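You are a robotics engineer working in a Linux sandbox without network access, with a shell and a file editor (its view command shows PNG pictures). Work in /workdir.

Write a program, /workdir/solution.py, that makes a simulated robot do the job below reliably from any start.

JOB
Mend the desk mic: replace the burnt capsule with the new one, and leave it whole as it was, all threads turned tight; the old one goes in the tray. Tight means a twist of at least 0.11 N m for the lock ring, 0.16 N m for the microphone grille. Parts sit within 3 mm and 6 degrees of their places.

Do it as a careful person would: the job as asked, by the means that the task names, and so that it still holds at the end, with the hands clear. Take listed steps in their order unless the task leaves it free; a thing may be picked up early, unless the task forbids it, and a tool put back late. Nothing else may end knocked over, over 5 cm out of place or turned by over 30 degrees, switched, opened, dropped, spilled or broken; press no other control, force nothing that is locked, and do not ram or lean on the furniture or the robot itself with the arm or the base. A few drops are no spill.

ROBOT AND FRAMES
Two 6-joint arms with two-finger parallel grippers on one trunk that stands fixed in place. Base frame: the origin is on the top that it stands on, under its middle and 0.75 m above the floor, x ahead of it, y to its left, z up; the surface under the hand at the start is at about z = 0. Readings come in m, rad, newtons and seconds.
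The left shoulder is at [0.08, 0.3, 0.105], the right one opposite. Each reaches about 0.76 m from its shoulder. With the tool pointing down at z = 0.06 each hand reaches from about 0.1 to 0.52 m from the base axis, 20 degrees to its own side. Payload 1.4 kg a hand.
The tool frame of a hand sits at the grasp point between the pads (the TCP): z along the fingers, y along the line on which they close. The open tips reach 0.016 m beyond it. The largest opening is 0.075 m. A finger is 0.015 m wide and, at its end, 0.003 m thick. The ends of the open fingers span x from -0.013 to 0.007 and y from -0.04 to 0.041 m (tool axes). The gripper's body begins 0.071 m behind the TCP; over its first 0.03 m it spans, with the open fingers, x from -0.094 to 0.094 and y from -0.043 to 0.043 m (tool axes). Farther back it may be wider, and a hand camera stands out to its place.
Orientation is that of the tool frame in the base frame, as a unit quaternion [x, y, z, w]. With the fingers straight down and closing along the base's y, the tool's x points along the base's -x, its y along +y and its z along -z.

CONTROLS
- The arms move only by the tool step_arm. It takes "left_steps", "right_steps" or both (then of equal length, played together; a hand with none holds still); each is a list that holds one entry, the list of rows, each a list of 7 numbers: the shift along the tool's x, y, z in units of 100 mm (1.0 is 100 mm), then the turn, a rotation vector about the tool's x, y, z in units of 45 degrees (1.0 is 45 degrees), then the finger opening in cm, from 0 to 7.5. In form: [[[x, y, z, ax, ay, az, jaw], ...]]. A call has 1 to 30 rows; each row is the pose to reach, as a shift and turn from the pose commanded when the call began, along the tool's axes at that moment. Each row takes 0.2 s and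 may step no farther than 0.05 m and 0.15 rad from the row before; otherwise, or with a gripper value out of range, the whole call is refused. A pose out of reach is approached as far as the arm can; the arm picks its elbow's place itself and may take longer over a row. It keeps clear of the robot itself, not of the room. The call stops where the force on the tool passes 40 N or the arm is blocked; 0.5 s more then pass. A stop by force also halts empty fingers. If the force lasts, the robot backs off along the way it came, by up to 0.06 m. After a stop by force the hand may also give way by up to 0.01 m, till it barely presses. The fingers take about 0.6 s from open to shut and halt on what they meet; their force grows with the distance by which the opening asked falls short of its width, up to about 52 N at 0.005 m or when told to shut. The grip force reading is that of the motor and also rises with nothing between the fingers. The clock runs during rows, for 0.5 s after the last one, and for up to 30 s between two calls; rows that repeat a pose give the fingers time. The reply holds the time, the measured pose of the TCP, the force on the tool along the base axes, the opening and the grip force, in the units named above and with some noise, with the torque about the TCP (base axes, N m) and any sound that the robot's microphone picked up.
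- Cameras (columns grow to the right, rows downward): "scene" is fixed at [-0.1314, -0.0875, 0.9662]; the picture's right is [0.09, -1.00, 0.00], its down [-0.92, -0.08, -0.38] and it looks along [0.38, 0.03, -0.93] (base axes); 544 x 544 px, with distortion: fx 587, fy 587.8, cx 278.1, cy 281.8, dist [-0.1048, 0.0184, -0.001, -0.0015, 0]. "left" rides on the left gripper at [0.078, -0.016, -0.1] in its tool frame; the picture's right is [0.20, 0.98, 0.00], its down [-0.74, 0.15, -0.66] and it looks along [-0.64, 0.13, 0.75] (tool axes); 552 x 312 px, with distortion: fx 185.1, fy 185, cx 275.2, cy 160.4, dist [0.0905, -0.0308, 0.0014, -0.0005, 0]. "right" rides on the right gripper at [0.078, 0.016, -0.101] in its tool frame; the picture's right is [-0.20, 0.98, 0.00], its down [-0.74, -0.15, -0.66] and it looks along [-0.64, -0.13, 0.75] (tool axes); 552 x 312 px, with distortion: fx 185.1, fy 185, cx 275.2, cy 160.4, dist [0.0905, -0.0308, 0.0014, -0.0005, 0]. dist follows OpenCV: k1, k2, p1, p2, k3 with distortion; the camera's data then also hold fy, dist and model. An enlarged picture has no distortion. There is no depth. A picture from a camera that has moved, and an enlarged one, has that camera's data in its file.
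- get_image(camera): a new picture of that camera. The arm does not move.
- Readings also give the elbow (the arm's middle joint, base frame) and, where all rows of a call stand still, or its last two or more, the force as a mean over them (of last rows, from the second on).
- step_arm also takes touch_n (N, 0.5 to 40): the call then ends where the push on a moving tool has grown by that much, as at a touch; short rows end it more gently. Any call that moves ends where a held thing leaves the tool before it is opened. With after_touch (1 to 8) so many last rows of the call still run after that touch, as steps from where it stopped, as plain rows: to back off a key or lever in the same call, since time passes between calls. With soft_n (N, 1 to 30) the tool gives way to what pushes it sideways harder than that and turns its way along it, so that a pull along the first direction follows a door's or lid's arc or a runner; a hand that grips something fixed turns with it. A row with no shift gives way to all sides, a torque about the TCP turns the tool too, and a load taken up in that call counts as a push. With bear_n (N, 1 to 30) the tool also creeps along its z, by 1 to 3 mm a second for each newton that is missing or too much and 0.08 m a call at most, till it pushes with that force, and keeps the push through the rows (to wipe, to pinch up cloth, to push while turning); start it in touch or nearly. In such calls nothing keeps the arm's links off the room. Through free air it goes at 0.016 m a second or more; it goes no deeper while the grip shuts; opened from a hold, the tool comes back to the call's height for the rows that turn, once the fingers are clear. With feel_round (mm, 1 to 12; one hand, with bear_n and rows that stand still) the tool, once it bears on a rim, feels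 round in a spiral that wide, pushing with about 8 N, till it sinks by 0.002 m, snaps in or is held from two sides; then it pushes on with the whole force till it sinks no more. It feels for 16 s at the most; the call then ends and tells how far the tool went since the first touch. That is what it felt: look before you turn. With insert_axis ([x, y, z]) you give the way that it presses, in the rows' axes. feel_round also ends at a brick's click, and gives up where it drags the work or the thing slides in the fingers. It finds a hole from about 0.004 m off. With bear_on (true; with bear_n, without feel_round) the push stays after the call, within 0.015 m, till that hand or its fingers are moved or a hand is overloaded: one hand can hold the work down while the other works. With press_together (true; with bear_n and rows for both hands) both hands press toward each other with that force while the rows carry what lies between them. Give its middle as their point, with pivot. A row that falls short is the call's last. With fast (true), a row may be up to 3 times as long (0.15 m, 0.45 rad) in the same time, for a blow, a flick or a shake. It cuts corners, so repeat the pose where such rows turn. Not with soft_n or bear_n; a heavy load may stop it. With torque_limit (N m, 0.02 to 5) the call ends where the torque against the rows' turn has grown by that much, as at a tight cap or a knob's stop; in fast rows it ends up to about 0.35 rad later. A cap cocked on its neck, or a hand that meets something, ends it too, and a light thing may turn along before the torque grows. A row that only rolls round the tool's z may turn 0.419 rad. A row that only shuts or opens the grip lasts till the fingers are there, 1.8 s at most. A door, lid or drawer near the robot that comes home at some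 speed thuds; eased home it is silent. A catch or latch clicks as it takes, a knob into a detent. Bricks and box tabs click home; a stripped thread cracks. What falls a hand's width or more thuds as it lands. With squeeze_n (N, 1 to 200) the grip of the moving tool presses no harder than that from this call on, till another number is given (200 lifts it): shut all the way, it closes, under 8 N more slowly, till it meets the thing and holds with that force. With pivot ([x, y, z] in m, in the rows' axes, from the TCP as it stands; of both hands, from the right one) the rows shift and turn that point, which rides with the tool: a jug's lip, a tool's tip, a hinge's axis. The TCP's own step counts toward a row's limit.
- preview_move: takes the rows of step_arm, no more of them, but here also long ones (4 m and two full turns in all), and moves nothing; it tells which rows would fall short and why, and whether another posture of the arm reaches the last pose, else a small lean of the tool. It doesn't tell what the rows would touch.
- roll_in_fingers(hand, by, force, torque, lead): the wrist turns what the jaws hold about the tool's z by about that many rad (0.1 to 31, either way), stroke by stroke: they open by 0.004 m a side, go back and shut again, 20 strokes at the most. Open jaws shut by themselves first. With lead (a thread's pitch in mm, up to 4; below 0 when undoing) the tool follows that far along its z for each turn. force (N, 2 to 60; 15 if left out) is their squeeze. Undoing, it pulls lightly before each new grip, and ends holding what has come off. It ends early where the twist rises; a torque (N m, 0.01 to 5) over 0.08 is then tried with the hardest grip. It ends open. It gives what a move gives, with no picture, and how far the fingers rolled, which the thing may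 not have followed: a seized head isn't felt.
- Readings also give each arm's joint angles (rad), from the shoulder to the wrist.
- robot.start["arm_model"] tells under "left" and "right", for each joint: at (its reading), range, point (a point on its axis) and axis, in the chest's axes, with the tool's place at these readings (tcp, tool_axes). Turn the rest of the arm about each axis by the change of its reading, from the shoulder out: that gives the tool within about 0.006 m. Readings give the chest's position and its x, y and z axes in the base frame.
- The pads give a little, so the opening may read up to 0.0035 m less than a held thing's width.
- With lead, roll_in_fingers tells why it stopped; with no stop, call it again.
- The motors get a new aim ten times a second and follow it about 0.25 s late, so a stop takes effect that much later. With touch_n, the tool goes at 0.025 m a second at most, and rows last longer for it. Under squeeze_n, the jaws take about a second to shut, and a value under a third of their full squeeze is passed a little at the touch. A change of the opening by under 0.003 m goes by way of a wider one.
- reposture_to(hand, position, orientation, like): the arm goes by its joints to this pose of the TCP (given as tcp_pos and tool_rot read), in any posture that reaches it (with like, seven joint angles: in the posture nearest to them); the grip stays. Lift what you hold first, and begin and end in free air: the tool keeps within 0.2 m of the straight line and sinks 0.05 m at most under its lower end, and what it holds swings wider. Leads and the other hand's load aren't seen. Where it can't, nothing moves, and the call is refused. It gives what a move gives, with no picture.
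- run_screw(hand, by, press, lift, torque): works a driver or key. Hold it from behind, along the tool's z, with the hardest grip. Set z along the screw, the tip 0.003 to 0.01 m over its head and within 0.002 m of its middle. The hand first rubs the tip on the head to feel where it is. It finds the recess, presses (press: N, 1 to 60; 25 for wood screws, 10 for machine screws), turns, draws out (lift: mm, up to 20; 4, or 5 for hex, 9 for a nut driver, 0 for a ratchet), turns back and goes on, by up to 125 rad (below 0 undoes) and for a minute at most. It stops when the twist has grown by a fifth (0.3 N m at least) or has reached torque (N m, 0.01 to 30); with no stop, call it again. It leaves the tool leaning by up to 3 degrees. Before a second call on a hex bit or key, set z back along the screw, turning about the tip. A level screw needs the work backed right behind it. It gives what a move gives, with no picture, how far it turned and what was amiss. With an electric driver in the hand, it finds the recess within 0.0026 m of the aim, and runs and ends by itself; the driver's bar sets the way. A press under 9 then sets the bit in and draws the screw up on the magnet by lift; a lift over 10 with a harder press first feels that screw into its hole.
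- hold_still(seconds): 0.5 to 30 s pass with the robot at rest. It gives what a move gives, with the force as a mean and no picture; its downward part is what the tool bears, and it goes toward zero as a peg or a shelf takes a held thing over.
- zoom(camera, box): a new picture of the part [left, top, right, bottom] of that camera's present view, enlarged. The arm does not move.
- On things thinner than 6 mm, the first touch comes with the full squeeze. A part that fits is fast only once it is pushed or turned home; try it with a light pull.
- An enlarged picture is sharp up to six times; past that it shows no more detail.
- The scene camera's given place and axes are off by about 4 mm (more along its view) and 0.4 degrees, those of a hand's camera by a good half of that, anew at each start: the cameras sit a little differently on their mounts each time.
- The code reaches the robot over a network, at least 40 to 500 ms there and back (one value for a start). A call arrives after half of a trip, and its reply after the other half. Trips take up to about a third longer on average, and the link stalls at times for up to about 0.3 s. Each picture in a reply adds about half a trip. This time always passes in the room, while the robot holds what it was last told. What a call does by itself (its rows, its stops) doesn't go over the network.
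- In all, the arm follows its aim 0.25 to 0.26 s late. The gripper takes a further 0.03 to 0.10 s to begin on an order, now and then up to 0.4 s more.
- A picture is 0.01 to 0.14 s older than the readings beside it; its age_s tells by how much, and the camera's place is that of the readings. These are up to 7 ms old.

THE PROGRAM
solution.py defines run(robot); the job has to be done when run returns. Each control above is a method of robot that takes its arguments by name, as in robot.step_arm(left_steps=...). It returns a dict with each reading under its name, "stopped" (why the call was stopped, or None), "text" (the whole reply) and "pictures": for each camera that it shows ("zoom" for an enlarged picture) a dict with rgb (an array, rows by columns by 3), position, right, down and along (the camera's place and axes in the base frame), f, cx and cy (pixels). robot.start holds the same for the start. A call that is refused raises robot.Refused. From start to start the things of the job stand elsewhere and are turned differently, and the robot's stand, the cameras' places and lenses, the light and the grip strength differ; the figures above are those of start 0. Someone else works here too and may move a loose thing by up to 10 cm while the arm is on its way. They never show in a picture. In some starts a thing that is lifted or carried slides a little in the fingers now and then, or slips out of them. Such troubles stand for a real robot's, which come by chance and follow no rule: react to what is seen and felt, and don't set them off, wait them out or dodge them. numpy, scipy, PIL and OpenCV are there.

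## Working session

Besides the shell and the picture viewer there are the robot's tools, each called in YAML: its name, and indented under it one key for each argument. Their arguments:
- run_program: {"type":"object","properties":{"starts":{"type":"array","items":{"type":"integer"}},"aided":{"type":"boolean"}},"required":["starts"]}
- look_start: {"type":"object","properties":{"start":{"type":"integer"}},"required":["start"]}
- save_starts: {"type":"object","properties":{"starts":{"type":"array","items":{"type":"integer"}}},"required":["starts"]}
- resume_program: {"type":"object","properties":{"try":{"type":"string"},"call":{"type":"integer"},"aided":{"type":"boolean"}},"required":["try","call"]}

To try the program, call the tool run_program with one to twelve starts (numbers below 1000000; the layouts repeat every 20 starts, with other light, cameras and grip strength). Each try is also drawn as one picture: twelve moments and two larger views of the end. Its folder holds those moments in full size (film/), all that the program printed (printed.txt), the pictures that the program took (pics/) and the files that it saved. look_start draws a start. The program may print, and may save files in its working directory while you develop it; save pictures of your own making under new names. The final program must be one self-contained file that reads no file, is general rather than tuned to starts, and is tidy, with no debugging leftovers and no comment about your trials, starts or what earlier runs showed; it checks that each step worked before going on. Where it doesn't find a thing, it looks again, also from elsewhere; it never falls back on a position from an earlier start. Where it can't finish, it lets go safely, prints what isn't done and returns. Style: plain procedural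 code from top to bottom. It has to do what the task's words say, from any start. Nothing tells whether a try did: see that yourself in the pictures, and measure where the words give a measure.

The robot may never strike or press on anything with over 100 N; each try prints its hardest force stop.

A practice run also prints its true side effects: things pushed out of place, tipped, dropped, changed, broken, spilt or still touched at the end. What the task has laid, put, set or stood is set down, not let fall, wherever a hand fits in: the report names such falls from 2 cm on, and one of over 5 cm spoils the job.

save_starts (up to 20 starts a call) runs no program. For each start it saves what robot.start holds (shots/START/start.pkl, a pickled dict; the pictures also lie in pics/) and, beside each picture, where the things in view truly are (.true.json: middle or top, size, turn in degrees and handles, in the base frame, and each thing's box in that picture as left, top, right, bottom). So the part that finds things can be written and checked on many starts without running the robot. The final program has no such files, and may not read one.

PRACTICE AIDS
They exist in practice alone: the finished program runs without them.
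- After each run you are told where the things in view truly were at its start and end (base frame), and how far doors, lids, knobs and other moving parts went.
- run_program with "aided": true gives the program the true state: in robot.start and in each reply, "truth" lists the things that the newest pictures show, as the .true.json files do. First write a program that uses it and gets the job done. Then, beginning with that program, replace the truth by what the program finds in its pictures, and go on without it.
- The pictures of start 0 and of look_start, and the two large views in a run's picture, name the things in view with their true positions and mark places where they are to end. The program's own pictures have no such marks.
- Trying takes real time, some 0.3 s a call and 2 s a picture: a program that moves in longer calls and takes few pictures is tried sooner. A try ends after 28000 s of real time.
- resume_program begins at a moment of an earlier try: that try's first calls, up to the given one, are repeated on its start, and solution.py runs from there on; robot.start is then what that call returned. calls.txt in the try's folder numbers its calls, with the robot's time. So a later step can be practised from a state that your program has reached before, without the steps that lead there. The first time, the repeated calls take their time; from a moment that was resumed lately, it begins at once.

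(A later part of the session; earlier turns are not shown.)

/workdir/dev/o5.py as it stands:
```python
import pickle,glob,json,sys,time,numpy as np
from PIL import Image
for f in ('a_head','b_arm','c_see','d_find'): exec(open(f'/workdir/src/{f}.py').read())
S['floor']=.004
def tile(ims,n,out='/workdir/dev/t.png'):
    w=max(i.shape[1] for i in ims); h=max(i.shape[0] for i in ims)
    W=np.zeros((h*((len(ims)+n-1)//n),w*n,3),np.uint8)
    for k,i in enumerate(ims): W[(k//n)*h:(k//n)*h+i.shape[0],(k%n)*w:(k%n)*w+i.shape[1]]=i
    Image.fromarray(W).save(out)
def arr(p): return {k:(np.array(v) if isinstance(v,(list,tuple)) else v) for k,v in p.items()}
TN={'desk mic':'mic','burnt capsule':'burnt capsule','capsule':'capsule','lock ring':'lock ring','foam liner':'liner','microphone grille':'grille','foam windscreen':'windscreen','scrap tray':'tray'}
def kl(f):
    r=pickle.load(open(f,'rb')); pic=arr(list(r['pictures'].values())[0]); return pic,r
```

run_program:
  starts: [20,21,22,23,24,25,26,27,28,29,30,31]
  aided: true

```text
start 20: the program ran to its end; ended at 905 s after 565 calls; force stops 0; side effects: none; picture: runs/021_start20/film.png
truly, at the start (base frame, m): capsule middle [0.267, -0.239, 0.023], turned 43.0 degrees; foam windscreen middle [0.231, -0.085, 0.123], turned -90.0 degrees; microphone grille middle [0.231, -0.085, 0.111], turned -90.0 degrees; scrap tray top [0.231, 0.177, 0.01], turned -90.0 degrees; caps lock key middle [0.403, 0.265, 0.026], slid to -0.0 (shut 0.0, open 0.004); tab key middle [0.421, 0.27, 0.027], slid to -0.0 (shut 0.0, open 0.004); left shift key middle [0.385, 0.258, 0.026], slid to -0.0 (shut 0.0, open 0.004); tilde key middle [0.44, 0.277, 0.028], slid to -0.0 (shut 0.0, open 0.004); left control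 key middle [0.365, 0.265, 0.025], slid to -0.0 (shut 0.0, open 0.004); q key middle [0.424, 0.246, 0.027], slid to -0.0 (shut 0.0, open 0.004); one key middle [0.442, 0.258, 0.028], slid to -0.0 (shut 0.0, open 0.004); a key middle [0.406, 0.239, 0.026], slid to -0.0 (shut 0.0, open 0.004); escape key middle [0.463, 0.28, 0.029], slid to -0.0 (shut 0.0, open 0.004); system key middle [0.367, 0.241, 0.025], slid to -0.0 (shut 0.0, open 0.004); small speaker middle [0.383, 0.312, 0.008], turned -104.0 degrees; red wire middle [0.363, 0.312, 0.012]
truly, at the end (base frame, m): foam windscreen middle [0.228, -0.088, 0.123], turned -90.0 degrees; microphone grille middle [0.228, -0.088, 0.111], turned 117.0 degrees; burnt capsule middle [0.228, 0.171, 0.027], turned -69.0 degrees; scrap tray top [0.231, 0.177, 0.01], turned -90.0 degrees; plush toy middle [0.281, 0.578, 0.021]; patch cable middle [0.307, 0.503, 0.003]; desk mic leaflet middle [0.433, -0.197, 0.115], turned -90.0 degrees; jack plug middle [0.39, 0.503, 0.005], turned -25.0 degrees; wire connector middle [0.391, 0.548, 0.002], turned -95.0 degrees; microphone cable middle [0.391, 0.598, 0.005]; dock power button middle [0.502, -0.41, 0.052], slid to -0.0 (shut 0.0, open 0.002); kitchen scale middle [0.32, -0.52, 0.009], turned -90.0 degrees; cable strap roll middle [0.459, 0.506, 0.018], turned -39.0 degrees; desk mic middle [0.228, -0.088, 0.051], turned -88.0 degrees; jumper lead middle [0.457, 0.58, 0.019]; red wire middle [0.363, 0.312, 0.012]
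truly, parts that move: caps lock key slides from 0 (shut) to 4 (open) mm: -0 at the start, -0 to -0 on the way, -0 at the end; tab key slides from 0 (shut) to 4 (open) mm: -0 at the start, -0 to -0 on the way, -0 at the end; left shift key slides from 0 (shut) to 4 (open) mm: -0 at the start, -0 to -0 on the way, -0 at the end; tilde key slides from 0 (shut) to 4 (open) mm: -0 at the start, -0 to -0 on the way, -0 at the end; left control key slides from 0 (shut) to 4 (open) mm: -0 at the start, -0 to -0 on the way, -0 at the end; q key slides from 0 (shut) to 4 (open) mm: -0 at the start, -0 to -0 on the way, -0 at the end; one key slides from 0 (shut) to 4 (open) mm: -0 at the start, -0 to -0 on the way, -0 at the end; a key slides from 0 (shut) to 4 (open) mm: -0 at the start, -0 to -0 on the way, -0 at the end
Trying again, since the lock ring is not where it was
Trying again, since the windscreen does not go on

start 21: the program ran to its end; ended at 901 s after 525 calls; force stops 0; side effects: none; picture: runs/021_start21/film.png
truly, at the start (base frame, m): capsule middle [0.184, -0.205, 0.023], turned 120.0 degrees; foam windscreen middle [0.231, -0.085, 0.123], turned -90.0 degrees; microphone grille middle [0.231, -0.085, 0.111], turned -90.0 degrees; scrap tray top [0.231, 0.177, 0.01], turned -90.0 degrees; caps lock key middle [0.403, 0.265, 0.026], slid to -0.0 (shut 0.0, open 0.004); tab key middle [0.421, 0.27, 0.027], slid to -0.0 (shut 0.0, open 0.004); left shift key middle [0.385, 0.258, 0.026], slid to -0.0 (shut 0.0, open 0.004); tilde key middle [0.44, 0.277, 0.028], slid to -0.0 (shut 0.0, open 0.004); left control key middle [0.365, 0.265, 0.025], slid to -0.0 (shut 0.0, open 0.004); q key middle [0.424, 0.246, 0.027],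 slid to -0.0 (shut 0.0, open 0.004); one key middle [0.442, 0.258, 0.028], slid to -0.0 (shut 0.0, open 0.004); a key middle [0.406, 0.239, 0.026], slid to -0.0 (shut 0.0, open 0.004); escape key middle [0.463, 0.28, 0.029], slid to -0.0 (shut 0.0, open 0.004); system key middle [0.367, 0.241, 0.025], slid to -0.0 (shut 0.0, open 0.004); small speaker middle [0.383, 0.312, 0.008], turned -104.0 degrees; red wire middle [0.363, 0.312, 0.012]
truly, at the end (base frame, m): foam liner middle [0.228, -0.086, 0.114], turned -84.0 degrees; foam windscreen middle [0.259, -0.242, 0.033], turned -150.0 degrees; lock ring middle [0.228, -0.086, 0.095], turned 150.0 degrees; microphone grille middle [0.298, 0.053, 0.037], turned 3.0 degrees; burnt capsule middle [0.23, 0.17, 0.027], turned -69.0 degrees; scrap tray top [0.231, 0.177, 0.01], turned -90.0 degrees; plush toy middle [0.281, 0.578, 0.021]; desk mic middle [0.228, -0.086, 0.051], turned -87.0 degrees; patch cable middle [0.307, 0.503, 0.003]; cream project board middle [0.251, -0.085, 0.003], turned -90.0 degrees; desk mic leaflet middle [0.433, -0.197, 0.115], turned -90.0 degrees; jack plug middle [0.39, 0.503, 0.005], turned -25.0 degrees; wire connector middle [0.391, 0.548, 0.002], turned -95.0 degrees; microphone cable middle [0.391, 0.598, 0.005]; right control key middle [0.396, 0.006, 0.025], slid to -0.0 (shut 0.0, open 0.004); menu key middle [0.394, 0.029, 0.025], slid to -0.0 (shut 0.0, open 0.004)
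truly, parts that move: caps lock key slides from 0 (shut) to 4 (open) mm: -0 at the start, -0 to -0 on the way, -0 at the end; tab key slides from 0 (shut) to 4 (open) mm: -0 at the start, -0 to -0 on the way, -0 at the end; left shift key slides from 0 (shut) to 4 (open) mm: -0 at the start, -0 to -0 on the way, -0 at the end; tilde key slides from 0 (shut) to 4 (open) mm: -0 at the start, -0 to -0 on the way, -0 at the end; left control key slides from 0 (shut) to 4 (open) mm: -0 at the start, -0 to -0 on the way, -0 at the end; q key slides from 0 (shut) to 4 (open) mm: -0 at the start, -0 to -0 on the way, -0 at the end; one key slides from 0 (shut) to 4 (open) mm: -0 at the start, -0 to -0 on the way, -0 at the end; a key slides from 0 (shut) to 4 (open) mm: -0 at the start, -0 to -0 on the way, -0 at the end
Trying again, since the burnt capsule does not stand
Trying again, since the burnt capsule has slid in the fingers
Trying again, since the grille is not to be seen
Trying again, since the grille is not to be seen
Trying again, since the grille is not to be seen
S["loose"][name] = next(places, [None])[0] or give_up("the %s is not to be seen" % name)
                                                  ~~~~~~~^^^^^^^^^^^^^^^^^^^^^^^^^^^^^^^^^^^
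  File "solution.py", line 799, in give_up
    raise Trouble(reason)
<run_path>.Trouble: the grille is not to be seen

start 22: the program ran to its end; ended at 968 s after 558 calls; force stops 0; side effects: none; picture: runs/021_start22/film.png
truly, at the start (base frame, m): capsule middle [0.303, -0.329, 0.023], turned 112.0 degrees; foam windscreen middle [0.231, -0.135, 0.123], turned -90.0 degrees; microphone grille middle [0.231, -0.135, 0.111], turned -90.0 degrees; small speaker middle [0.383, 0.262, 0.008], turned -104.0 degrees; red wire middle [0.363, 0.262, 0.012]; wooden plug middle [0.415, 0.275, 0.003], turned -90.0 degrees; tab key middle [0.421, 0.22, 0.027], slid to -0.0 (shut 0.0, open 0.004); tilde key middle [0.44, 0.227, 0.028], slid to -0.0 (shut 0.0, open 0.004); speaker lead middle [0.425, 0.285, 0.002]; caps lock key middle [0.403, 0.215, 0.026], slid to -0.0 (shut 0.0, open 0.004); left control key middle [0.365, 0.215, 0.025], slid to -0.0 (shut 0.0, open 0.004); left shift key middle [0.385, 0.208, 0.026], slid to -0.0 (shut 0.0, open 0.004); escape key middle [0.463, 0.23, 0.029], slid to -0.0 (shut 0.0, open 0.004); one key middle [0.442, 0.208, 0.028], slid to -0.0 (shut 0.0, open 0.004); adapter cord middle [0.475, 0.303, 0.01]; q key middle [0.424, 0.196, 0.027], slid to -0.0 (shut 0.0, open 0.004)
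truly, at the end (base frame, m): foam windscreen middle [0.229, -0.138, 0.123], turned -88.0 degrees; microphone grille middle [0.229, -0.137, 0.111], turned 135.0 degrees; burnt capsule middle [0.234, 0.125, 0.027], turned -61.0 degrees; plush toy middle [0.281, 0.528, 0.021]; mute box middle [0.251, 0.624, 0.014], turned -74.0 degrees; patch cable middle [0.307, 0.453, 0.003]; desk mic leaflet middle [0.433, -0.247, 0.115], turned -90.0 degrees; mute box lead middle [0.343, 0.667, 0.066]; microphone cable middle [0.391, 0.548, 0.005]; wire connector middle [0.391, 0.498, 0.002], turned -95.0 degrees; jack plug middle [0.39, 0.453, 0.005], turned -25.0 degrees; desk mic middle [0.229, -0.137, 0.051], turned -92.0 degrees; cream project board middle [0.251, -0.135, 0.003], turned -90.0 degrees; white test notes sheet middle [0.296, 0.746, 0.052], its own corners [[0.19, 0.818, 0.056], [0.264, 0.624, 0.028], [0.403, 0.676, 0.036], [0.327, 0.866, 0.086]], 100% lying open; jumper lead middle [0.457, 0.53, 0.019]; cable strap roll middle [0.459, 0.456, 0.018], turned -39.0 degrees
truly, parts that move: tab key slides from 0 (shut) to 4 (open) mm: -0 at the start, -0 to -0 on the way, -0 at the end; tilde key slides from 0 (shut) to 4 (open) mm: -0 at the start, -0 to -0 on the way, -0 at the end; caps lock key slides from 0 (shut) to 4 (open) mm: -0 at the start, -0 to -0 on the way, -0 at the end; left control key slides from 0 (shut) to 4 (open) mm: -0 at the start, -0 to -0 on the way, -0 at the end; left shift key slides from 0 (shut) to 4 (open) mm: -0 at the start, -0 to -0 on the way, -0 at the end; escape key slides from 0 (shut) to 4 (open) mm: -0 at the start, -0 to -0 on the way, -0 at the end; one key slides from 0 (shut) to 4 (open) mm: -0 at the start, -0 to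 -0 on the way, -0 at the end; q key slides from 0 (shut) to 4 (open) mm: -0 at the start, -0 to -0 on the way, -0 at the end
Trying again, since the capsule does not go on
Trying again, since the capsule does not go on

start 23: the program ran to its end; ended at 917 s after 481 calls; force stops 0; side effects: none; picture: runs/021_start23/film.png
truly, at the start (base frame, m): capsule middle [0.227, -0.236, 0.023], turned 67.0 degrees; foam windscreen middle [0.231, -0.085, 0.123], turned -90.0 degrees; scrap tray top [0.231, 0.177, 0.01], turned -90.0 degrees; caps lock key middle [0.403, 0.265, 0.026], slid to -0.0 (shut 0.0, open 0.004); tab key middle [0.421, 0.27, 0.027], slid to -0.0 (shut 0.0, open 0.004); left shift key middle [0.385, 0.258, 0.026], slid to -0.0 (shut 0.0, open 0.004); tilde key middle [0.44, 0.277, 0.028], slid to -0.0 (shut 0.0, open 0.004); left control key middle [0.365, 0.265, 0.025], slid to -0.0 (shut 0.0, open 0.004); q key middle [0.424, 0.246, 0.027], slid to -0.0 (shut 0.0, open 0.004); one key middle [0.442, 0.258, 0.028], slid to -0.0 (shut 0.0, open 0.004); a key middle [0.406, 0.239, 0.026], slid to -0.0 (shut 0.0, open 0.004); escape key middle [0.463, 0.28, 0.029], slid to -0.0 (shut 0.0, open 0.004); small speaker middle [0.383, 0.312, 0.008], turned -104.0 degrees; system key middle [0.367, 0.241, 0.025], slid to -0.0 (shut 0.0, open 0.004); red wire middle [0.363, 0.312, 0.012]; z key middle [0.388, 0.227, 0.025], slid to -0.0 (shut 0.0, open 0.004)
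truly, at the end (base frame, m): foam windscreen middle [0.227, -0.091, 0.123], turned -147.0 degrees; burnt capsule middle [0.231, 0.173, 0.027], turned -60.0 degrees; scrap tray top [0.231, 0.177, 0.01], turned -90.0 degrees; plush toy middle [0.281, 0.578, 0.021]; patch cable middle [0.307, 0.503, 0.003]; desk mic leaflet middle [0.433, -0.197, 0.115], turned -90.0 degrees; jack plug middle [0.39, 0.503, 0.005], turned -25.0 degrees; wire connector middle [0.391, 0.548, 0.002], turned -95.0 degrees; microphone cable middle [0.391, 0.598, 0.005]; dock power button middle [0.502, -0.41, 0.052], slid to -0.0 (shut 0.0, open 0.002); kitchen scale middle [0.32, -0.52, 0.009], turned -90.0 degrees; cable strap roll middle [0.459, 0.506, 0.018], turned -39.0 degrees; desk mic middle [0.227, -0.09, 0.051], turned -97.0 degrees; jumper lead middle [0.457, 0.58, 0.019]; red wire middle [0.363, 0.312, 0.012]; barrel plug middle [0.447, 0.422, 0.005], turned -80.0 degrees
truly, parts that move: caps lock key slides from 0 (shut) to 4 (open) mm: -0 at the start, -0 to -0 on the way, -0 at the end; tab key slides from 0 (shut) to 4 (open) mm: -0 at the start, -0 to -0 on the way, -0 at the end; left shift key slides from 0 (shut) to 4 (open) mm: -0 at the start, -0 to -0 on the way, -0 at the end; tilde key slides from 0 (shut) to 4 (open) mm: -0 at the start, -0 to -0 on the way, -0 at the end; left control key slides from 0 (shut) to 4 (open) mm: -0 at the start, -0 to -0 on the way, -0 at the end; q key slides from 0 (shut) to 4 (open) mm: -0 at the start, -0 to -0 on the way, -0 at the end; one key slides from 0 (shut) to 4 (open) mm: -0 at the start, -0 to -0 on the way, -0 at the end; a key slides from 0 (shut) to 4 (open) mm: -0 at the start, -0 to -0 on the way, -0 at the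 end

start 24: the program ran to its end; ended at 834 s after 515 calls; force stops 0; side effects: none; picture: runs/021_start24/film.png
truly, at the start (base frame, m): capsule middle [0.237, -0.306, 0.023], turned 14.0 degrees; foam windscreen middle [0.231, -0.085, 0.123], turned -90.0 degrees; microphone grille middle [0.231, -0.085, 0.111], turned -90.0 degrees; scrap tray top [0.231, 0.177, 0.01], turned -90.0 degrees; caps lock key middle [0.403, 0.265, 0.026], slid to -0.0 (shut 0.0, open 0.004); tab key middle [0.421, 0.27, 0.027], slid to -0.0 (shut 0.0, open 0.004); left shift key middle [0.385, 0.258, 0.026], slid to -0.0 (shut 0.0, open 0.004); tilde key middle [0.44, 0.277, 0.028], slid to -0.0 (shut 0.0, open 0.004); left control key middle [0.365, 0.265, 0.025], slid to -0.0 (shut 0.0, open 0.004); q key middle [0.424, 0.246, 0.027], slid to -0.0 (shut 0.0, open 0.004); one key middle [0.442, 0.258, 0.028], slid to -0.0 (shut 0.0, open 0.004); a key middle [0.406, 0.239, 0.026], slid to -0.0 (shut 0.0, open 0.004); small speaker middle [0.383, 0.312, 0.008], turned -104.0 degrees; red wire middle [0.363, 0.312, 0.012]; escape key middle [0.463, 0.28, 0.029], slid to -0.0 (shut 0.0, open 0.004); system key middle [0.367, 0.241, 0.025], slid to -0.0 (shut 0.0, open 0.004)
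truly, at the end (base frame, m): foam windscreen middle [0.228, -0.085, 0.123], turned -89.0 degrees; microphone grille middle [0.229, -0.085, 0.111], turned 143.0 degrees; burnt capsule middle [0.231, 0.179, 0.027], turned -68.0 degrees; scrap tray top [0.231, 0.177, 0.01], turned -90.0 degrees; plush toy middle [0.281, 0.578, 0.021]; patch cable middle [0.307, 0.503, 0.003]; jack plug middle [0.39, 0.503, 0.005], turned -25.0 degrees; wire connector middle [0.391, 0.548, 0.002], turned -95.0 degrees; desk mic leaflet middle [0.433, -0.197, 0.115], turned -90.0 degrees; microphone cable middle [0.391, 0.598, 0.005]; kitchen scale middle [0.32, -0.52, 0.009], turned -90.0 degrees; cable strap roll middle [0.459, 0.506, 0.018], turned -39.0 degrees; jumper lead middle [0.457, 0.58, 0.019]; desk mic middle [0.229, -0.085, 0.051], turned -90.0 degrees; barrel plug middle [0.447, 0.422, 0.005], turned -80.0 degrees; dock power button middle [0.502, -0.41, 0.052], slid to -0.0 (shut 0.0, open 0.002)
truly, parts that move: caps lock key slides from 0 (shut) to 4 (open) mm: -0 at the start, -0 to -0 on the way, -0 at the end; tab key slides from 0 (shut) to 4 (open) mm: -0 at the start, -0 to -0 on the way, -0 at the end; left shift key slides from 0 (shut) to 4 (open) mm: -0 at the start, -0 to -0 on the way, -0 at the end; tilde key slides from 0 (shut) to 4 (open) mm: -0 at the start, -0 to -0 on the way, -0 at the end; left control key slides from 0 (shut) to 4 (open) mm: -0 at the start, -0 to -0 on the way, -0 at the end; q key slides from 0 (shut) to 4 (open) mm: -0 at the start, -0 to -0 on the way, -0 at the end; one key slides from 0 (shut) to 4 (open) mm: -0 at the start, -0 to -0 on the way, -0 at the end; a key slides from 0 (shut) to 4 (open) mm: -0 at the start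, -0 to -0 on the way, -0 at the end
Trying again, since the capsule does not go on

start 25: the program ran to its end; ended at 890 s after 506 calls; force stops 0; side effects: none; picture: runs/021_start25/film.png
truly, at the start (base frame, m): capsule middle [0.283, -0.18, 0.023], turned -137.0 degrees; foam windscreen middle [0.231, -0.085, 0.123], turned -90.0 degrees; scrap tray top [0.231, 0.177, 0.01], turned -90.0 degrees; caps lock key middle [0.403, 0.265, 0.026], slid to -0.0 (shut 0.0, open 0.004); tab key middle [0.421, 0.27, 0.027], slid to -0.0 (shut 0.0, open 0.004); left shift key middle [0.385, 0.258, 0.026], slid to -0.0 (shut 0.0, open 0.004); tilde key middle [0.44, 0.277, 0.028], slid to -0.0 (shut 0.0, open 0.004); left control key middle [0.365, 0.265, 0.025], slid to -0.0 (shut 0.0, open 0.004); q key middle [0.424, 0.246, 0.027], slid to -0.0 (shut 0.0, open 0.004); one key middle [0.442, 0.258, 0.028], slid to -0.0 (shut 0.0, open 0.004); a key middle [0.406, 0.239, 0.026], slid to -0.0 (shut 0.0, open 0.004); system key middle [0.367, 0.241, 0.025], slid to -0.0 (shut 0.0, open 0.004); escape key middle [0.463, 0.28, 0.029], slid to -0.0 (shut 0.0, open 0.004); red wire middle [0.363, 0.312, 0.012]; small speaker middle [0.383, 0.312, 0.008], turned -104.0 degrees; z key middle [0.388, 0.227, 0.025], slid to -0.0 (shut 0.0, open 0.004)
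truly, at the end (base frame, m): microphone grille middle [0.296, 0.083, 0.037], turned 104.0 degrees; burnt capsule middle [0.231, 0.177, 0.027], turned -68.0 degrees; scrap tray top [0.231, 0.177, 0.01], turned -90.0 degrees; plush toy middle [0.281, 0.578, 0.021]; jack plug middle [0.26, 0.442, 0.005], turned -91.0 degrees; patch cable middle [0.307, 0.503, 0.003]; tray middle [0.231, 0.177, 0.016], turned -90.0 degrees; mute box middle [0.251, 0.674, 0.014], turned -74.0 degrees; desk mic middle [0.23, -0.089, 0.051], turned -91.0 degrees; jack plug middle [0.39, 0.503, 0.005], turned -25.0 degrees; wire connector middle [0.391, 0.548, 0.002], turned -95.0 degrees; microphone cable middle [0.391, 0.598, 0.005]; mute box lead middle [0.343, 0.717, 0.066]; cream project board middle [0.251, -0.085, 0.003], turned -90.0 degrees; cable strap roll middle [0.459, 0.506, 0.018], turned -39.0 degrees; jumper lead middle [0.457, 0.58, 0.019]
truly, parts that move: caps lock key slides from 0 (shut) to 4 (open) mm: -0 at the start, -0 to -0 on the way, -0 at the end; tab key slides from 0 (shut) to 4 (open) mm: -0 at the start, -0 to -0 on the way, -0 at the end; left shift key slides from 0 (shut) to 4 (open) mm: -0 at the start, -0 to -0 on the way, -0 at the end; tilde key slides from 0 (shut) to 4 (open) mm: -0 at the start, -0 to -0 on the way, -0 at the end; left control key slides from 0 (shut) to 4 (open) mm: -0 at the start, -0 to -0 on the way, -0 at the end; q key slides from 0 (shut) to 4 (open) mm: -0 at the start, -0 to -0 on the way, -0 at the end; one key slides from 0 (shut) to 4 (open) mm: -0 at the start, -0 to -0 on the way, -0 at the end; a key slides from 0 (shut) to 4 (open) mm: -0 at the start, -0 to -0 on the way, -0 at the end
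Trying again, since the capsule has slid in the fingers
Trying again, since the grille is not to be seen
Trying again, since the grille is not to be seen
Trying again, since the grille is not to be seen
S["loose"][name] = next(places, [None])[0] or give_up("the %s is not to be seen" % name)
                                                  ~~~~~~~^^^^^^^^^^^^^^^^^^^^^^^^^^^^^^^^^^^
  File "solution.py", line 799, in give_up
    raise Trouble(reason)
<run_path>.Trouble: the grille is not to be seen

start 26: the program ran to its end; ended at 788 s after 473 calls; force stops 0; side effects: none; picture: runs/021_start26/film.png
truly, at the start (base frame, m): capsule middle [0.317, -0.251, 0.023], turned 105.0 degrees; foam windscreen middle [0.231, -0.085, 0.123], turned -90.0 degrees; microphone grille middle [0.231, -0.085, 0.111], turned -90.0 degrees; scrap tray top [0.231, 0.177, 0.01], turned -90.0 degrees; caps lock key middle [0.403, 0.265, 0.026], slid to -0.0 (shut 0.0, open 0.004); tab key middle [0.421, 0.27, 0.027], slid to -0.0 (shut 0.0, open 0.004); left shift key middle [0.385, 0.258, 0.026], slid to -0.0 (shut 0.0, open 0.004); tilde key middle [0.44, 0.277, 0.028], slid to -0.0 (shut 0.0, open 0.004); left control key middle [0.365, 0.265, 0.025], slid to -0.0 (shut 0.0, open 0.004); q key middle [0.424, 0.246, 0.027], slid to -0.0 (shut 0.0, open 0.004); one key middle [0.442, 0.258, 0.028], slid to -0.0 (shut 0.0, open 0.004); a key middle [0.406, 0.239, 0.026], slid to -0.0 (shut 0.0, open 0.004); system key middle [0.367, 0.241, 0.025], slid to -0.0 (shut 0.0, open 0.004); escape key middle [0.463, 0.28, 0.029], slid to -0.0 (shut 0.0, open 0.004); red wire middle [0.363, 0.312, 0.012]; small speaker middle [0.383, 0.312, 0.008], turned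 -104.0 degrees
truly, at the end (base frame, m): foam windscreen middle [0.23, -0.091, 0.123], turned -105.0 degrees; microphone grille middle [0.229, -0.091, 0.111], turned -176.0 degrees; burnt capsule middle [0.227, 0.171, 0.027], turned -66.0 degrees; scrap tray top [0.231, 0.177, 0.01], turned -90.0 degrees; plush toy middle [0.281, 0.578, 0.021]; patch cable middle [0.307, 0.503, 0.003]; desk mic leaflet middle [0.433, -0.197, 0.115], turned -90.0 degrees; jack plug middle [0.39, 0.503, 0.005], turned -25.0 degrees; wire connector middle [0.391, 0.548, 0.002], turned -95.0 degrees; microphone cable middle [0.391, 0.598, 0.005]; kitchen scale middle [0.32, -0.52, 0.009], turned -90.0 degrees; desk mic middle [0.229, -0.091, 0.051], turned -95.0 degrees; cable strap roll middle [0.459, 0.506, 0.018], turned -39.0 degrees; dock power button middle [0.502, -0.41, 0.052], slid to -0.0 (shut 0.0, open 0.002); jumper lead middle [0.457, 0.58, 0.019]; cream project board middle [0.251, -0.085, 0.003], turned -90.0 degrees
truly, parts that move: caps lock key slides from 0 (shut) to 4 (open) mm: -0 at the start, -0 to -0 on the way, -0 at the end; tab key slides from 0 (shut) to 4 (open) mm: -0 at the start, -0 to -0 on the way, -0 at the end; left shift key slides from 0 (shut) to 4 (open) mm: -0 at the start, -0 to -0 on the way, -0 at the end; tilde key slides from 0 (shut) to 4 (open) mm: -0 at the start, -0 to -0 on the way, -0 at the end; left control key slides from 0 (shut) to 4 (open) mm: -0 at the start, -0 to -0 on the way, -0 at the end; q key slides from 0 (shut) to 4 (open) mm: -0 at the start, -0 to -0 on the way, -0 at the end; one key slides from 0 (shut) to 4 (open) mm: -0 at the start, -0 to -0 on the way, -0 at the end; a key slides from 0 (shut) to 4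 (open) mm: -0 at the start, -0 to -0 on the way, -0 at the end

start 27: the program ran to its end; ended at 905 s after 544 calls; force stops 0; side effects: none; picture: runs/021_start27/film.png
truly, at the start (base frame, m): capsule middle [0.194, -0.191, 0.023], turned -75.0 degrees; foam windscreen middle [0.231, -0.085, 0.123], turned -90.0 degrees; microphone grille middle [0.231, -0.085, 0.111], turned -90.0 degrees; scrap tray top [0.231, 0.177, 0.01], turned -90.0 degrees; caps lock key middle [0.403, 0.265, 0.026], slid to -0.0 (shut 0.0, open 0.004); tab key middle [0.421, 0.27, 0.027], slid to -0.0 (shut 0.0, open 0.004); left shift key middle [0.385, 0.258, 0.026], slid to -0.0 (shut 0.0, open 0.004); tilde key middle [0.44, 0.277, 0.028], slid to -0.0 (shut 0.0, open 0.004); left control key middle [0.365, 0.265, 0.025], slid to -0.0 (shut 0.0, open 0.004); q key middle [0.424, 0.246, 0.027], slid to -0.0 (shut 0.0, open 0.004); one key middle [0.442, 0.258, 0.028], slid to -0.0 (shut 0.0, open 0.004); a key middle [0.406, 0.239, 0.026], slid to -0.0 (shut 0.0, open 0.004); escape key middle [0.463, 0.28, 0.029], slid to -0.0 (shut 0.0, open 0.004); system key middle [0.367, 0.241, 0.025], slid to -0.0 (shut 0.0, open 0.004); small speaker middle [0.383, 0.312, 0.008], turned -104.0 degrees; red wire middle [0.363, 0.312, 0.012]
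truly, at the end (base frame, m): foam windscreen middle [0.226, -0.086, 0.123], turned -103.0 degrees; microphone grille middle [0.226, -0.086, 0.111], turned 23.0 degrees; burnt capsule middle [0.23, 0.171, 0.027], turned -69.0 degrees; scrap tray top [0.231, 0.177, 0.01], turned -90.0 degrees; plush toy middle [0.281, 0.578, 0.021]; jack plug middle [0.26, 0.442, 0.005], turned -91.0 degrees; patch cable middle [0.307, 0.503, 0.003]; desk mic leaflet middle [0.433, -0.197, 0.115], turned -90.0 degrees; jack plug middle [0.39, 0.503, 0.005], turned -25.0 degrees; microphone cable middle [0.391, 0.598, 0.005]; mute box lead middle [0.343, 0.717, 0.066]; kitchen scale middle [0.32, -0.52, 0.009], turned -90.0 degrees; desk mic middle [0.226, -0.086, 0.051], turned -94.0 degrees; cable strap roll middle [0.459, 0.506, 0.018], turned -39.0 degrees; jumper lead middle [0.457, 0.58, 0.019]; red wire middle [0.363, 0.312, 0.012]
truly, parts that move: caps lock key slides from 0 (shut) to 4 (open) mm: -0 at the start, -0 to -0 on the way, -0 at the end; tab key slides from 0 (shut) to 4 (open) mm: -0 at the start, -0 to -0 on the way, -0 at the end; left shift key slides from 0 (shut) to 4 (open) mm: -0 at the start, -0 to -0 on the way, -0 at the end; tilde key slides from 0 (shut) to 4 (open) mm: -0 at the start, -0 to -0 on the way, -0 at the end; left control key slides from 0 (shut) to 4 (open) mm: -0 at the start, -0 to -0 on the way, -0 at the end; q key slides from 0 (shut) to 4 (open) mm: -0 at the start, -0 to -0 on the way, -0 at the end; one key slides from 0 (shut) to 4 (open) mm: -0 at the start, -0 to -0 on the way, -0 at the end; a key slides from 0 (shut) to 4 (open) mm: -0 at the start, -0 to -0 on the way, -0 at the end
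Trying again, since the burnt capsule could not be set down
Trying again, since the capsule does not go on

start 28: the program ran to its end; ended at 758 s after 471 calls; force stops 0; side effects: none; picture: runs/021_start28/film.png
truly, at the start (base frame, m): capsule middle [0.192, -0.413, 0.023], turned -21.0 degrees; foam windscreen middle [0.231, -0.185, 0.123], turned -90.0 degrees; microphone grille middle [0.231, -0.185, 0.111], turned -90.0 degrees; scrap tray top [0.231, 0.077, 0.01], turned -90.0 degrees; barrel plug middle [0.447, 0.322, 0.005], turned -80.0 degrees; desk mic leaflet middle [0.433, -0.297, 0.115], turned -90.0 degrees; speaker lead middle [0.425, 0.235, 0.002]; wooden plug middle [0.415, 0.225, 0.003], turned -90.0 degrees; small speaker middle [0.383, 0.212, 0.008], turned -104.0 degrees; red wire middle [0.363, 0.212, 0.012]; adapter cord middle [0.475, 0.253, 0.01]; tilde key middle [0.44, 0.177, 0.028], slid to -0.0 (shut 0.0, open 0.004); tab key middle [0.421, 0.17, 0.027], slid to -0.0 (shut 0.0, open 0.004); desk mic middle [0.231, -0.185, 0.051], turned -90.0 degrees; caps lock key middle [0.403, 0.165, 0.026], slid to -0.0 (shut 0.0, open 0.004); escape key middle [0.463, 0.18, 0.029], slid to -0.0 (shut 0.0, open 0.004)
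truly, at the end (base frame, m): foam windscreen middle [0.225, -0.194, 0.123], turned -91.0 degrees; microphone grille middle [0.226, -0.193, 0.111], turned 98.0 degrees; burnt capsule middle [0.227, 0.067, 0.027], turned -50.0 degrees; scrap tray top [0.231, 0.077, 0.01], turned -90.0 degrees; mute button middle [0.246, 0.565, 0.031], slid to -0.0 (shut 0.0, open 0.003); mute box middle [0.251, 0.574, 0.014], turned -74.0 degrees; plush toy middle [0.281, 0.478, 0.021]; mute box lead middle [0.343, 0.617, 0.066]; desk mic middle [0.226, -0.193, 0.051], turned -99.0 degrees; desk mic leaflet middle [0.433, -0.297, 0.115], turned -90.0 degrees; patch cable middle [0.307, 0.403, 0.003]; white test notes sheet middle [0.296, 0.696, 0.052], its own corners [[0.19, 0.768, 0.056], [0.264, 0.574, 0.028], [0.403, 0.626, 0.036], [0.327, 0.816, 0.086]], 100% lying open; cream project board middle [0.251, -0.185, 0.003], turned -90.0 degrees; microphone cable middle [0.391, 0.498, 0.005]; jack plug middle [0.26, 0.342, 0.005], turned -91.0 degrees; wire connector middle [0.391, 0.448, 0.002], turned -95.0 degrees
truly, parts that move: tilde key slides from 0 (shut) to 4 (open) mm: -0 at the start, -0 to -0 on the way, -0 at the end; tab key slides from 0 (shut) to 4 (open) mm: -0 at the start, -0 to -0 on the way, -0 at the end; caps lock key slides from 0 (shut) to 4 (open) mm: -0 at the start, -0 to -0 on the way, -0 at the end; escape key slides from 0 (shut) to 4 (open) mm: -0 at the start, -0 to -0 on the way, -0 at the end; mute button slides from 0 (shut) to 3 (open) mm: -0 at the start, -0 to -0 on the way, -0 at the end; right control key slides from 0 (shut) to 4 (open) mm: -0 at the start, -0 to -0 on the way, -0 at the end; menu key slides from 0 (shut) to 4 (open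) mm: -0 at the start, -0 to -0 on the way, -0 at the end; function key slides from 0 (shut) to 4 (open) mm: -0 at the start, -0 to -0 on the way, -0 at the end

start 29: the program ran to its end; ended at 883 s after 509 calls; force stops 0; side effects: none; picture: runs/021_start29/film.png
truly, at the start (base frame, m): capsule middle [0.22, -0.362, 0.023], turned -75.0 degrees; foam windscreen middle [0.231, -0.185, 0.123], turned -90.0 degrees; microphone grille middle [0.231, -0.185, 0.111], turned -90.0 degrees; scrap tray top [0.231, 0.077, 0.01], turned -90.0 degrees; barrel plug middle [0.447, 0.322, 0.005], turned -80.0 degrees; desk mic leaflet middle [0.433, -0.297, 0.115], turned -90.0 degrees; speaker lead middle [0.425, 0.235, 0.002]; wooden plug middle [0.415, 0.225, 0.003], turned -90.0 degrees; small speaker middle [0.383, 0.212, 0.008], turned -104.0 degrees; red wire middle [0.363, 0.212, 0.012]; adapter cord middle [0.475, 0.253, 0.01]; tilde key middle [0.44, 0.177, 0.028], slid to -0.0 (shut 0.0, open 0.004); tab key middle [0.421, 0.17, 0.027], slid to -0.0 (shut 0.0, open 0.004); caps lock key middle [0.403, 0.165, 0.026], slid to -0.0 (shut 0.0, open 0.004); desk mic middle [0.231, -0.185, 0.051], turned -90.0 degrees; jack plug middle [0.39, 0.403, 0.005], turned -25.0 degrees
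truly, at the end (base frame, m): foam windscreen middle [0.223, -0.18, 0.123], turned 31.0 degrees; microphone grille middle [0.223, -0.179, 0.111], turned 147.0 degrees; burnt capsule middle [0.226, 0.067, 0.027], turned -58.0 degrees; scrap tray top [0.231, 0.077, 0.01], turned -90.0 degrees; plush toy middle [0.281, 0.478, 0.021]; mute box lead middle [0.343, 0.617, 0.066]; desk mic leaflet middle [0.433, -0.297, 0.115], turned -90.0 degrees; desk mic middle [0.223, -0.179, 0.051], turned -112.0 degrees; white test notes sheet middle [0.296, 0.696, 0.052], its own corners [[0.19, 0.768, 0.056], [0.264, 0.574, 0.028], [0.403, 0.626, 0.036], [0.327, 0.816, 0.086]], 100% lying open; patch cable middle [0.307, 0.403, 0.003]; cream project board middle [0.251, -0.185, 0.003], turned -90.0 degrees; microphone cable middle [0.391, 0.498, 0.005]; jack plug middle [0.26, 0.342, 0.005], turned -91.0 degrees; wire connector middle [0.391, 0.448, 0.002], turned -95.0 degrees; red tin lid middle [0.304, 0.717, 0.02], turned -72.0 degrees; white wiring sheet middle [0.32, 0.738, 0.064], its own corners [[0.213, 0.808, 0.07], [0.29, 0.618, 0.03], [0.427, 0.67, 0.048], [0.349, 0.859, 0.096]], 100% lying open
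truly, parts that move: tilde key slides from 0 (shut) to 4 (open) mm: -0 at the start, -0 to -0 on the way, -0 at the end; tab key slides from 0 (shut) to 4 (open) mm: -0 at the start, -0 to -0 on the way, -0 at the end; caps lock key slides from 0 (shut) to 4 (open) mm: -0 at the start, -0 to -0 on the way, -0 at the end; right control key slides from 0 (shut) to 4 (open) mm: -0 at the start, -0 to -0 on the way, -0 at the end; menu key slides from 0 (shut) to 4 (open) mm: -0 at the start, -0 to -0 on the way, -0 at the end; function key slides from 0 (shut) to 4 (open) mm: -0 at the start, -0 to -0 on the way, -0 at the end; right shift key slides from 0 (shut) to 4 (open) mm: -0 at the start, -0 to -0 on the way, -0 at the end; right alt key slides from 0 (shut) to 4 (open) mm: -0 at the start, -0 to -0 on the way, -0 at the end

start 30: the program ran to its end; ended at 846 s after 483 calls; force stops 0; side effects: none; picture: runs/021_start30/film.png
truly, at the start (base frame, m): capsule middle [0.264, -0.3, 0.023], turned 45.0 degrees; foam windscreen middle [0.231, -0.085, 0.123], turned -90.0 degrees; microphone grille middle [0.231, -0.085, 0.111], turned -90.0 degrees; caps lock key middle [0.403, 0.265, 0.026], slid to -0.0 (shut 0.0, open 0.004); tab key middle [0.421, 0.27, 0.027], slid to -0.0 (shut 0.0, open 0.004); left shift key middle [0.385, 0.258, 0.026], slid to -0.0 (shut 0.0, open 0.004); tilde key middle [0.44, 0.277, 0.028], slid to -0.0 (shut 0.0, open 0.004); left control key middle [0.365, 0.265, 0.025], slid to -0.0 (shut 0.0, open 0.004); q key middle [0.424, 0.246, 0.027], slid to -0.0 (shut 0.0, open 0.004); one key middle [0.442, 0.258, 0.028], slid to -0.0 (shut 0.0, open 0.004); a key middle [0.406, 0.239, 0.026],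 slid to -0.0 (shut 0.0, open 0.004); system key middle [0.367, 0.241, 0.025], slid to -0.0 (shut 0.0, open 0.004); escape key middle [0.463, 0.28, 0.029], slid to -0.0 (shut 0.0, open 0.004); red wire middle [0.363, 0.312, 0.012]; small speaker middle [0.383, 0.312, 0.008], turned -104.0 degrees; z key middle [0.388, 0.227, 0.025], slid to -0.0 (shut 0.0, open 0.004)
truly, at the end (base frame, m): foam windscreen middle [0.228, -0.086, 0.123], turned -90.0 degrees; microphone grille middle [0.229, -0.086, 0.111], turned 147.0 degrees; burnt capsule middle [0.233, 0.181, 0.027], turned -72.0 degrees; plush toy middle [0.281, 0.578, 0.021]; patch cable middle [0.307, 0.503, 0.003]; desk mic leaflet middle [0.433, -0.197, 0.115], turned -90.0 degrees; jack plug middle [0.39, 0.503, 0.005], turned -25.0 degrees; wire connector middle [0.391, 0.548, 0.002], turned -95.0 degrees; microphone cable middle [0.391, 0.598, 0.005]; kitchen scale middle [0.32, -0.52, 0.009], turned -90.0 degrees; dock power button middle [0.502, -0.41, 0.052], slid to -0.0 (shut 0.0, open 0.002); desk mic middle [0.229, -0.086, 0.051], turned -91.0 degrees; cable strap roll middle [0.459, 0.506, 0.018], turned -39.0 degrees; jumper lead middle [0.457, 0.58, 0.019]; kitchen scale tare button middle [0.234, -0.575, 0.019], slid to -0.0 (shut 0.0, open 0.002); cream project board middle [0.251, -0.085, 0.003], turned -90.0 degrees
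truly, parts that move: caps lock key slides from 0 (shut) to 4 (open) mm: -0 at the start, -0 to -0 on the way, -0 at the end; tab key slides from 0 (shut) to 4 (open) mm: -0 at the start, -0 to -0 on the way, -0 at the end; left shift key slides from 0 (shut) to 4 (open) mm: -0 at the start, -0 to -0 on the way, -0 at the end; tilde key slides from 0 (shut) to 4 (open) mm: -0 at the start, -0 to -0 on the way, -0 at the end; left control key slides from 0 (shut) to 4 (open) mm: -0 at the start, -0 to -0 on the way, -0 at the end; q key slides from 0 (shut) to 4 (open) mm: -0 at the start, -0 to -0 on the way, -0 at the end; one key slides from 0 (shut) to 4 (open) mm: -0 at the start, -0 to -0 on the way, -0 at the end; a key slides from 0 (shut) to 4 (open) mm: -0 at the start, -0 to -0 on the way, -0 at the end

start 31: the program ran to its end; ended at 859 s after 545 calls; force stops 0; side effects: none; picture: runs/021_start31/film.png
truly, at the start (base frame, m): capsule middle [0.189, -0.385, 0.023], turned -135.0 degrees; foam windscreen middle [0.231, -0.185, 0.123], turned -90.0 degrees; microphone grille middle [0.231, -0.185, 0.111], turned -90.0 degrees; scrap tray top [0.231, 0.077, 0.01], turned -90.0 degrees; desk mic middle [0.231, -0.185, 0.051], turned -90.0 degrees; barrel plug middle [0.447, 0.322, 0.005], turned -80.0 degrees; speaker lead middle [0.425, 0.235, 0.002]; wooden plug middle [0.415, 0.225, 0.003], turned -90.0 degrees; small speaker middle [0.383, 0.212, 0.008], turned -104.0 degrees; red wire middle [0.363, 0.212, 0.012]; cream project board middle [0.251, -0.185, 0.003], turned -90.0 degrees; adapter cord middle [0.475, 0.253, 0.01]; desk mic leaflet middle [0.433, -0.297, 0.115], turned -90.0 degrees; tilde key middle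 [0.44, 0.177, 0.028], slid to -0.0 (shut 0.0, open 0.004); tab key middle [0.421, 0.17, 0.027], slid to -0.0 (shut 0.0, open 0.004); jack plug middle [0.39, 0.403, 0.005], turned -25.0 degrees
truly, at the end (base frame, m): foam windscreen middle [0.225, -0.188, 0.123], turned 174.0 degrees; microphone grille middle [0.226, -0.188, 0.111], turned 73.0 degrees; burnt capsule middle [0.23, 0.066, 0.027], turned -55.0 degrees; scrap tray top [0.231, 0.077, 0.01], turned -90.0 degrees; plush toy middle [0.281, 0.478, 0.021]; mute box lead middle [0.343, 0.617, 0.066]; desk mic leaflet middle [0.433, -0.297, 0.115], turned -90.0 degrees; desk mic middle [0.226, -0.188, 0.051], turned -102.0 degrees; white test notes sheet middle [0.296, 0.696, 0.052], its own corners [[0.19, 0.768, 0.056], [0.264, 0.574, 0.028], [0.403, 0.626, 0.036], [0.327, 0.816, 0.086]], 100% lying open; cream project board middle [0.251, -0.185, 0.003], turned -90.0 degrees; patch cable middle [0.307, 0.403, 0.003]; microphone cable middle [0.391, 0.498, 0.005]; jack plug middle [0.26, 0.342, 0.005], turned -91.0 degrees; red tin lid middle [0.304, 0.717, 0.02], turned -72.0 degrees; white wiring sheet middle [0.32, 0.738, 0.064], its own corners [[0.213, 0.808, 0.07], [0.29, 0.618, 0.03], [0.427, 0.67, 0.048], [0.349, 0.859, 0.096]], 100% lying open; wire connector middle [0.391, 0.448, 0.002], turned -95.0 degrees
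truly, parts that move: tilde key slides from 0 (shut) to 4 (open) mm: -0 at the start, -0 to -0 on the way, -0 at the end; tab key slides from 0 (shut) to 4 (open) mm: -0 at the start, -0 to -0 on the way, -0 at the end; right control key slides from 0 (shut) to 4 (open) mm: -0 at the start, -0 to -0 on the way, -0 at the end; menu key slides from 0 (shut) to 4 (open) mm: -0 at the start, -0 to -0 on the way, -0 at the end; right shift key slides from 0 (shut) to 4 (open) mm: -0 at the start, -0 to -0 on the way, -0 at the end; enter key slides from 0 (shut) to 4 (open) mm: -0 at the start, -0 to -0 on the way, -0 at the end; function key slides from 0 (shut) to 4 (open) mm: -0 at the start, -0 to -0 on the way, -0 at the end; right alt key slides from 0 (shut) to 4 (open) mm: -0 at the start, -0 to -0 on the way, -0 at the end
Trying again, since the windscreen does not go on
```

```bash
cd /workdir; for s in 21 25; do grep -n -E "grill|spot|PRINT" runs/021_start$s/log.txt | grep -v "'mic'" | grep -E "fit#.*'grill'\] share .* [0-9 ]?[0-9]\.[0-9 ]*\] axis|spot|PRINT" | cut -c1-150 | sed -E 's/ +/ /g' | awk 'NR>3' | head -24; echo; done
```

```text
138: fit#93 ['grill'] share 0.87 [228.8 -86.2 93.4] axis [ 0.1 -1. ] moved [ 0.5 -0. 0.2]
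152:<< free_spot (grille[238. 16. 6.6], 15.61)
167: fit#106 ['grill'] share 0.51 [238.1 14.8 7.6] axis [-0. -0.1] moved [-0.3 0.1 0. ]
194:<< free_spot (liner[ 202. -316. 6.6], -81.43)
301:<< free_spot (lock ring[ 266. -372. 6.6], -64.27)
346: << spot_tray [232. 168. 10.6]
350: << spot_tray [230. 186. 10.6]
378:PRINT Trying again, since the burnt capsule does not stand
411:PRINT Trying again, since the burnt capsule has slid in the fingers
427: << spot_tray [232. 168. 10.6]
432: << spot_tray [232. 184. 10.6]
769: fit#436 ['grill'] share 0.04 [251.4 -1.2 7.6] axis [0. 0.] moved [0.3 0. 0. ]
771: << spot (0.2508, (grille[294. 51. 6.6]))
772: << spot (0.3494, (grille[317. -63. 6.6]))
775: << spot (0.3667, (grille[ 177. -437. 6.6]))
777: << spot (0.3079, (grille[ 333. -403. 6.6]))
779: << spot (0.2035, (grille[297. 54. 6.6]))
781: << spot (0.7667, (grille[ 262. -500. 6.6]))
783: fit#450 ['grill'] share 0.25 [ 257.5 -519.6 6.6] axis [-0.2 -0. ] moved [0.5 0.4 0. ]
786: << spot (0.3864, (grille[299. 51. 6.6]))
788:PRINT Trying again, since the grille is not to be seen
793: fit#457 ['grill'] share 0.26 [231.5 -85.9 80.9] axis [0.2 0. ] moved [-0.4 -0.5 0.2]
799: fit#460 ['grill'] share 0.25 [ 258. -506.2 6.6] axis [-0.1 -0. ] moved [-0. -2.2 0. ]
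801: << spot (0.2546, (grille[ 332. -415. 6.6]))

147: fit#96 ['grill'] share 0.78 [221.9 -91.2 92.4] axis [ 0.9 -0. ] moved [ 0.5 -0.1 0.6]
161:<< free_spot (grille[258. 28. 7.6], 118.9)
175: fit#109 ['grill'] share 0.57 [257.7 28.6 8.8] axis [-0.1 -0. ] moved [ 0.3 -0.8 0.2]
202:<< free_spot (liner[ 258. -360. 7.6], -61.86)
309:<< free_spot (lock ring[ 186. -384. 7.6], 26.31)
354: << spot_tray [234. 180. 11.6]
359: << spot_tray [226. 182. 11.6]
412:PRINT Trying again, since the capsule has slid in the fingers
426:<< free_spot (capsule[ 270. -180. 7.6], 59.74)
739: fit#413 ['grill'] share 0.12 [279.3 46.8 8.8] axis [ 0. -0.] moved [ 1.6 -0.8 0. ]
741: << spot (0.9605, (grille[297. 269. 7.6]))
743: fit#417 ['grill'] share 0.26 [304.9 263.1 7.6] axis [ 0. -0.] moved [-0.1 -0.9 -0. ]
744: << spot (0.4268, (grille[ 316. -129. 7.6]))
747: fit#421 ['grill'] share 0.08 [ 295.1 -124.3 7.6] axis [ 0. -0.] moved [-0.9 -2.3 -0. ]
750: << spot (0.358, (grille[ 171. -437. 7.6]))
752: << spot (0.3209, (grille[ 325. -404. 7.6]))
754: << spot (0.2004, (grille[286. 79. 7.6]))
756: << spot (0.7791, (grille[ 265. -500. 7.6]))
758: fit#432 ['grill'] share 0.10 [ 252.1 -511.1 7.6] axis [ 0. -0.] moved [ 0.1 -0.1 0. ]
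761: << spot (0.3738, (grille[292. 79. 7.6]))
763:PRINT Trying again, since the grille is not to be seen
768: fit#439 ['grill'] share 0.21 [227.3 -89.6 82.1] axis [0.2 0.1] moved [0.5 0.5 0.7]
774: fit#442 ['grill'] share 0.10 [ 252.6 -510.4 7.6] axis [ 0. -0.] moved [-0.4 -2.4 0. ]
776: << spot (0.2442, (grille[ 320. -415. 7.6]))
```

```bash
cd /workdir && grep -E "get_image" runs/021_start21/calls.txt | tail -22 | head -8 | tr '\n' ';'; echo; grep -E "get_image" runs/021_start25/calls.txt | tail -28 | head -8 | tr '\n' ';'; python3 dev/ov.py 021_start21 438 445 021_start25 415 427 2>&1 | tail -1
```

```text
453 770.6 s get_image;462 783.0 s get_image;463 783.6 s get_image;466 789.9 s get_image;468 793.7 s get_image;470 798.5 s get_image;472 802.3 s get_image;477 813.7 s get_image;
415 721.6 s get_image;418 725.7 s get_image;424 737.6 s get_image;426 741.4 s get_image;428 746.1 s get_image;430 750.0 s get_image;435 762.6 s get_image;444 775.0 s get_image;ValueError: 445 is not in list
```

```bash
cd /workdir && grep -E "get_image" runs/021_start21/calls.txt | awk '$1>430 && $1<454 {printf "%s ",$1}'; python3 dev/ov.py 021_start21 438 446 448 021_start25 415 428 435 2>&1 | tail -1
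```

```text
438 439 442 444 446 448 453 
```

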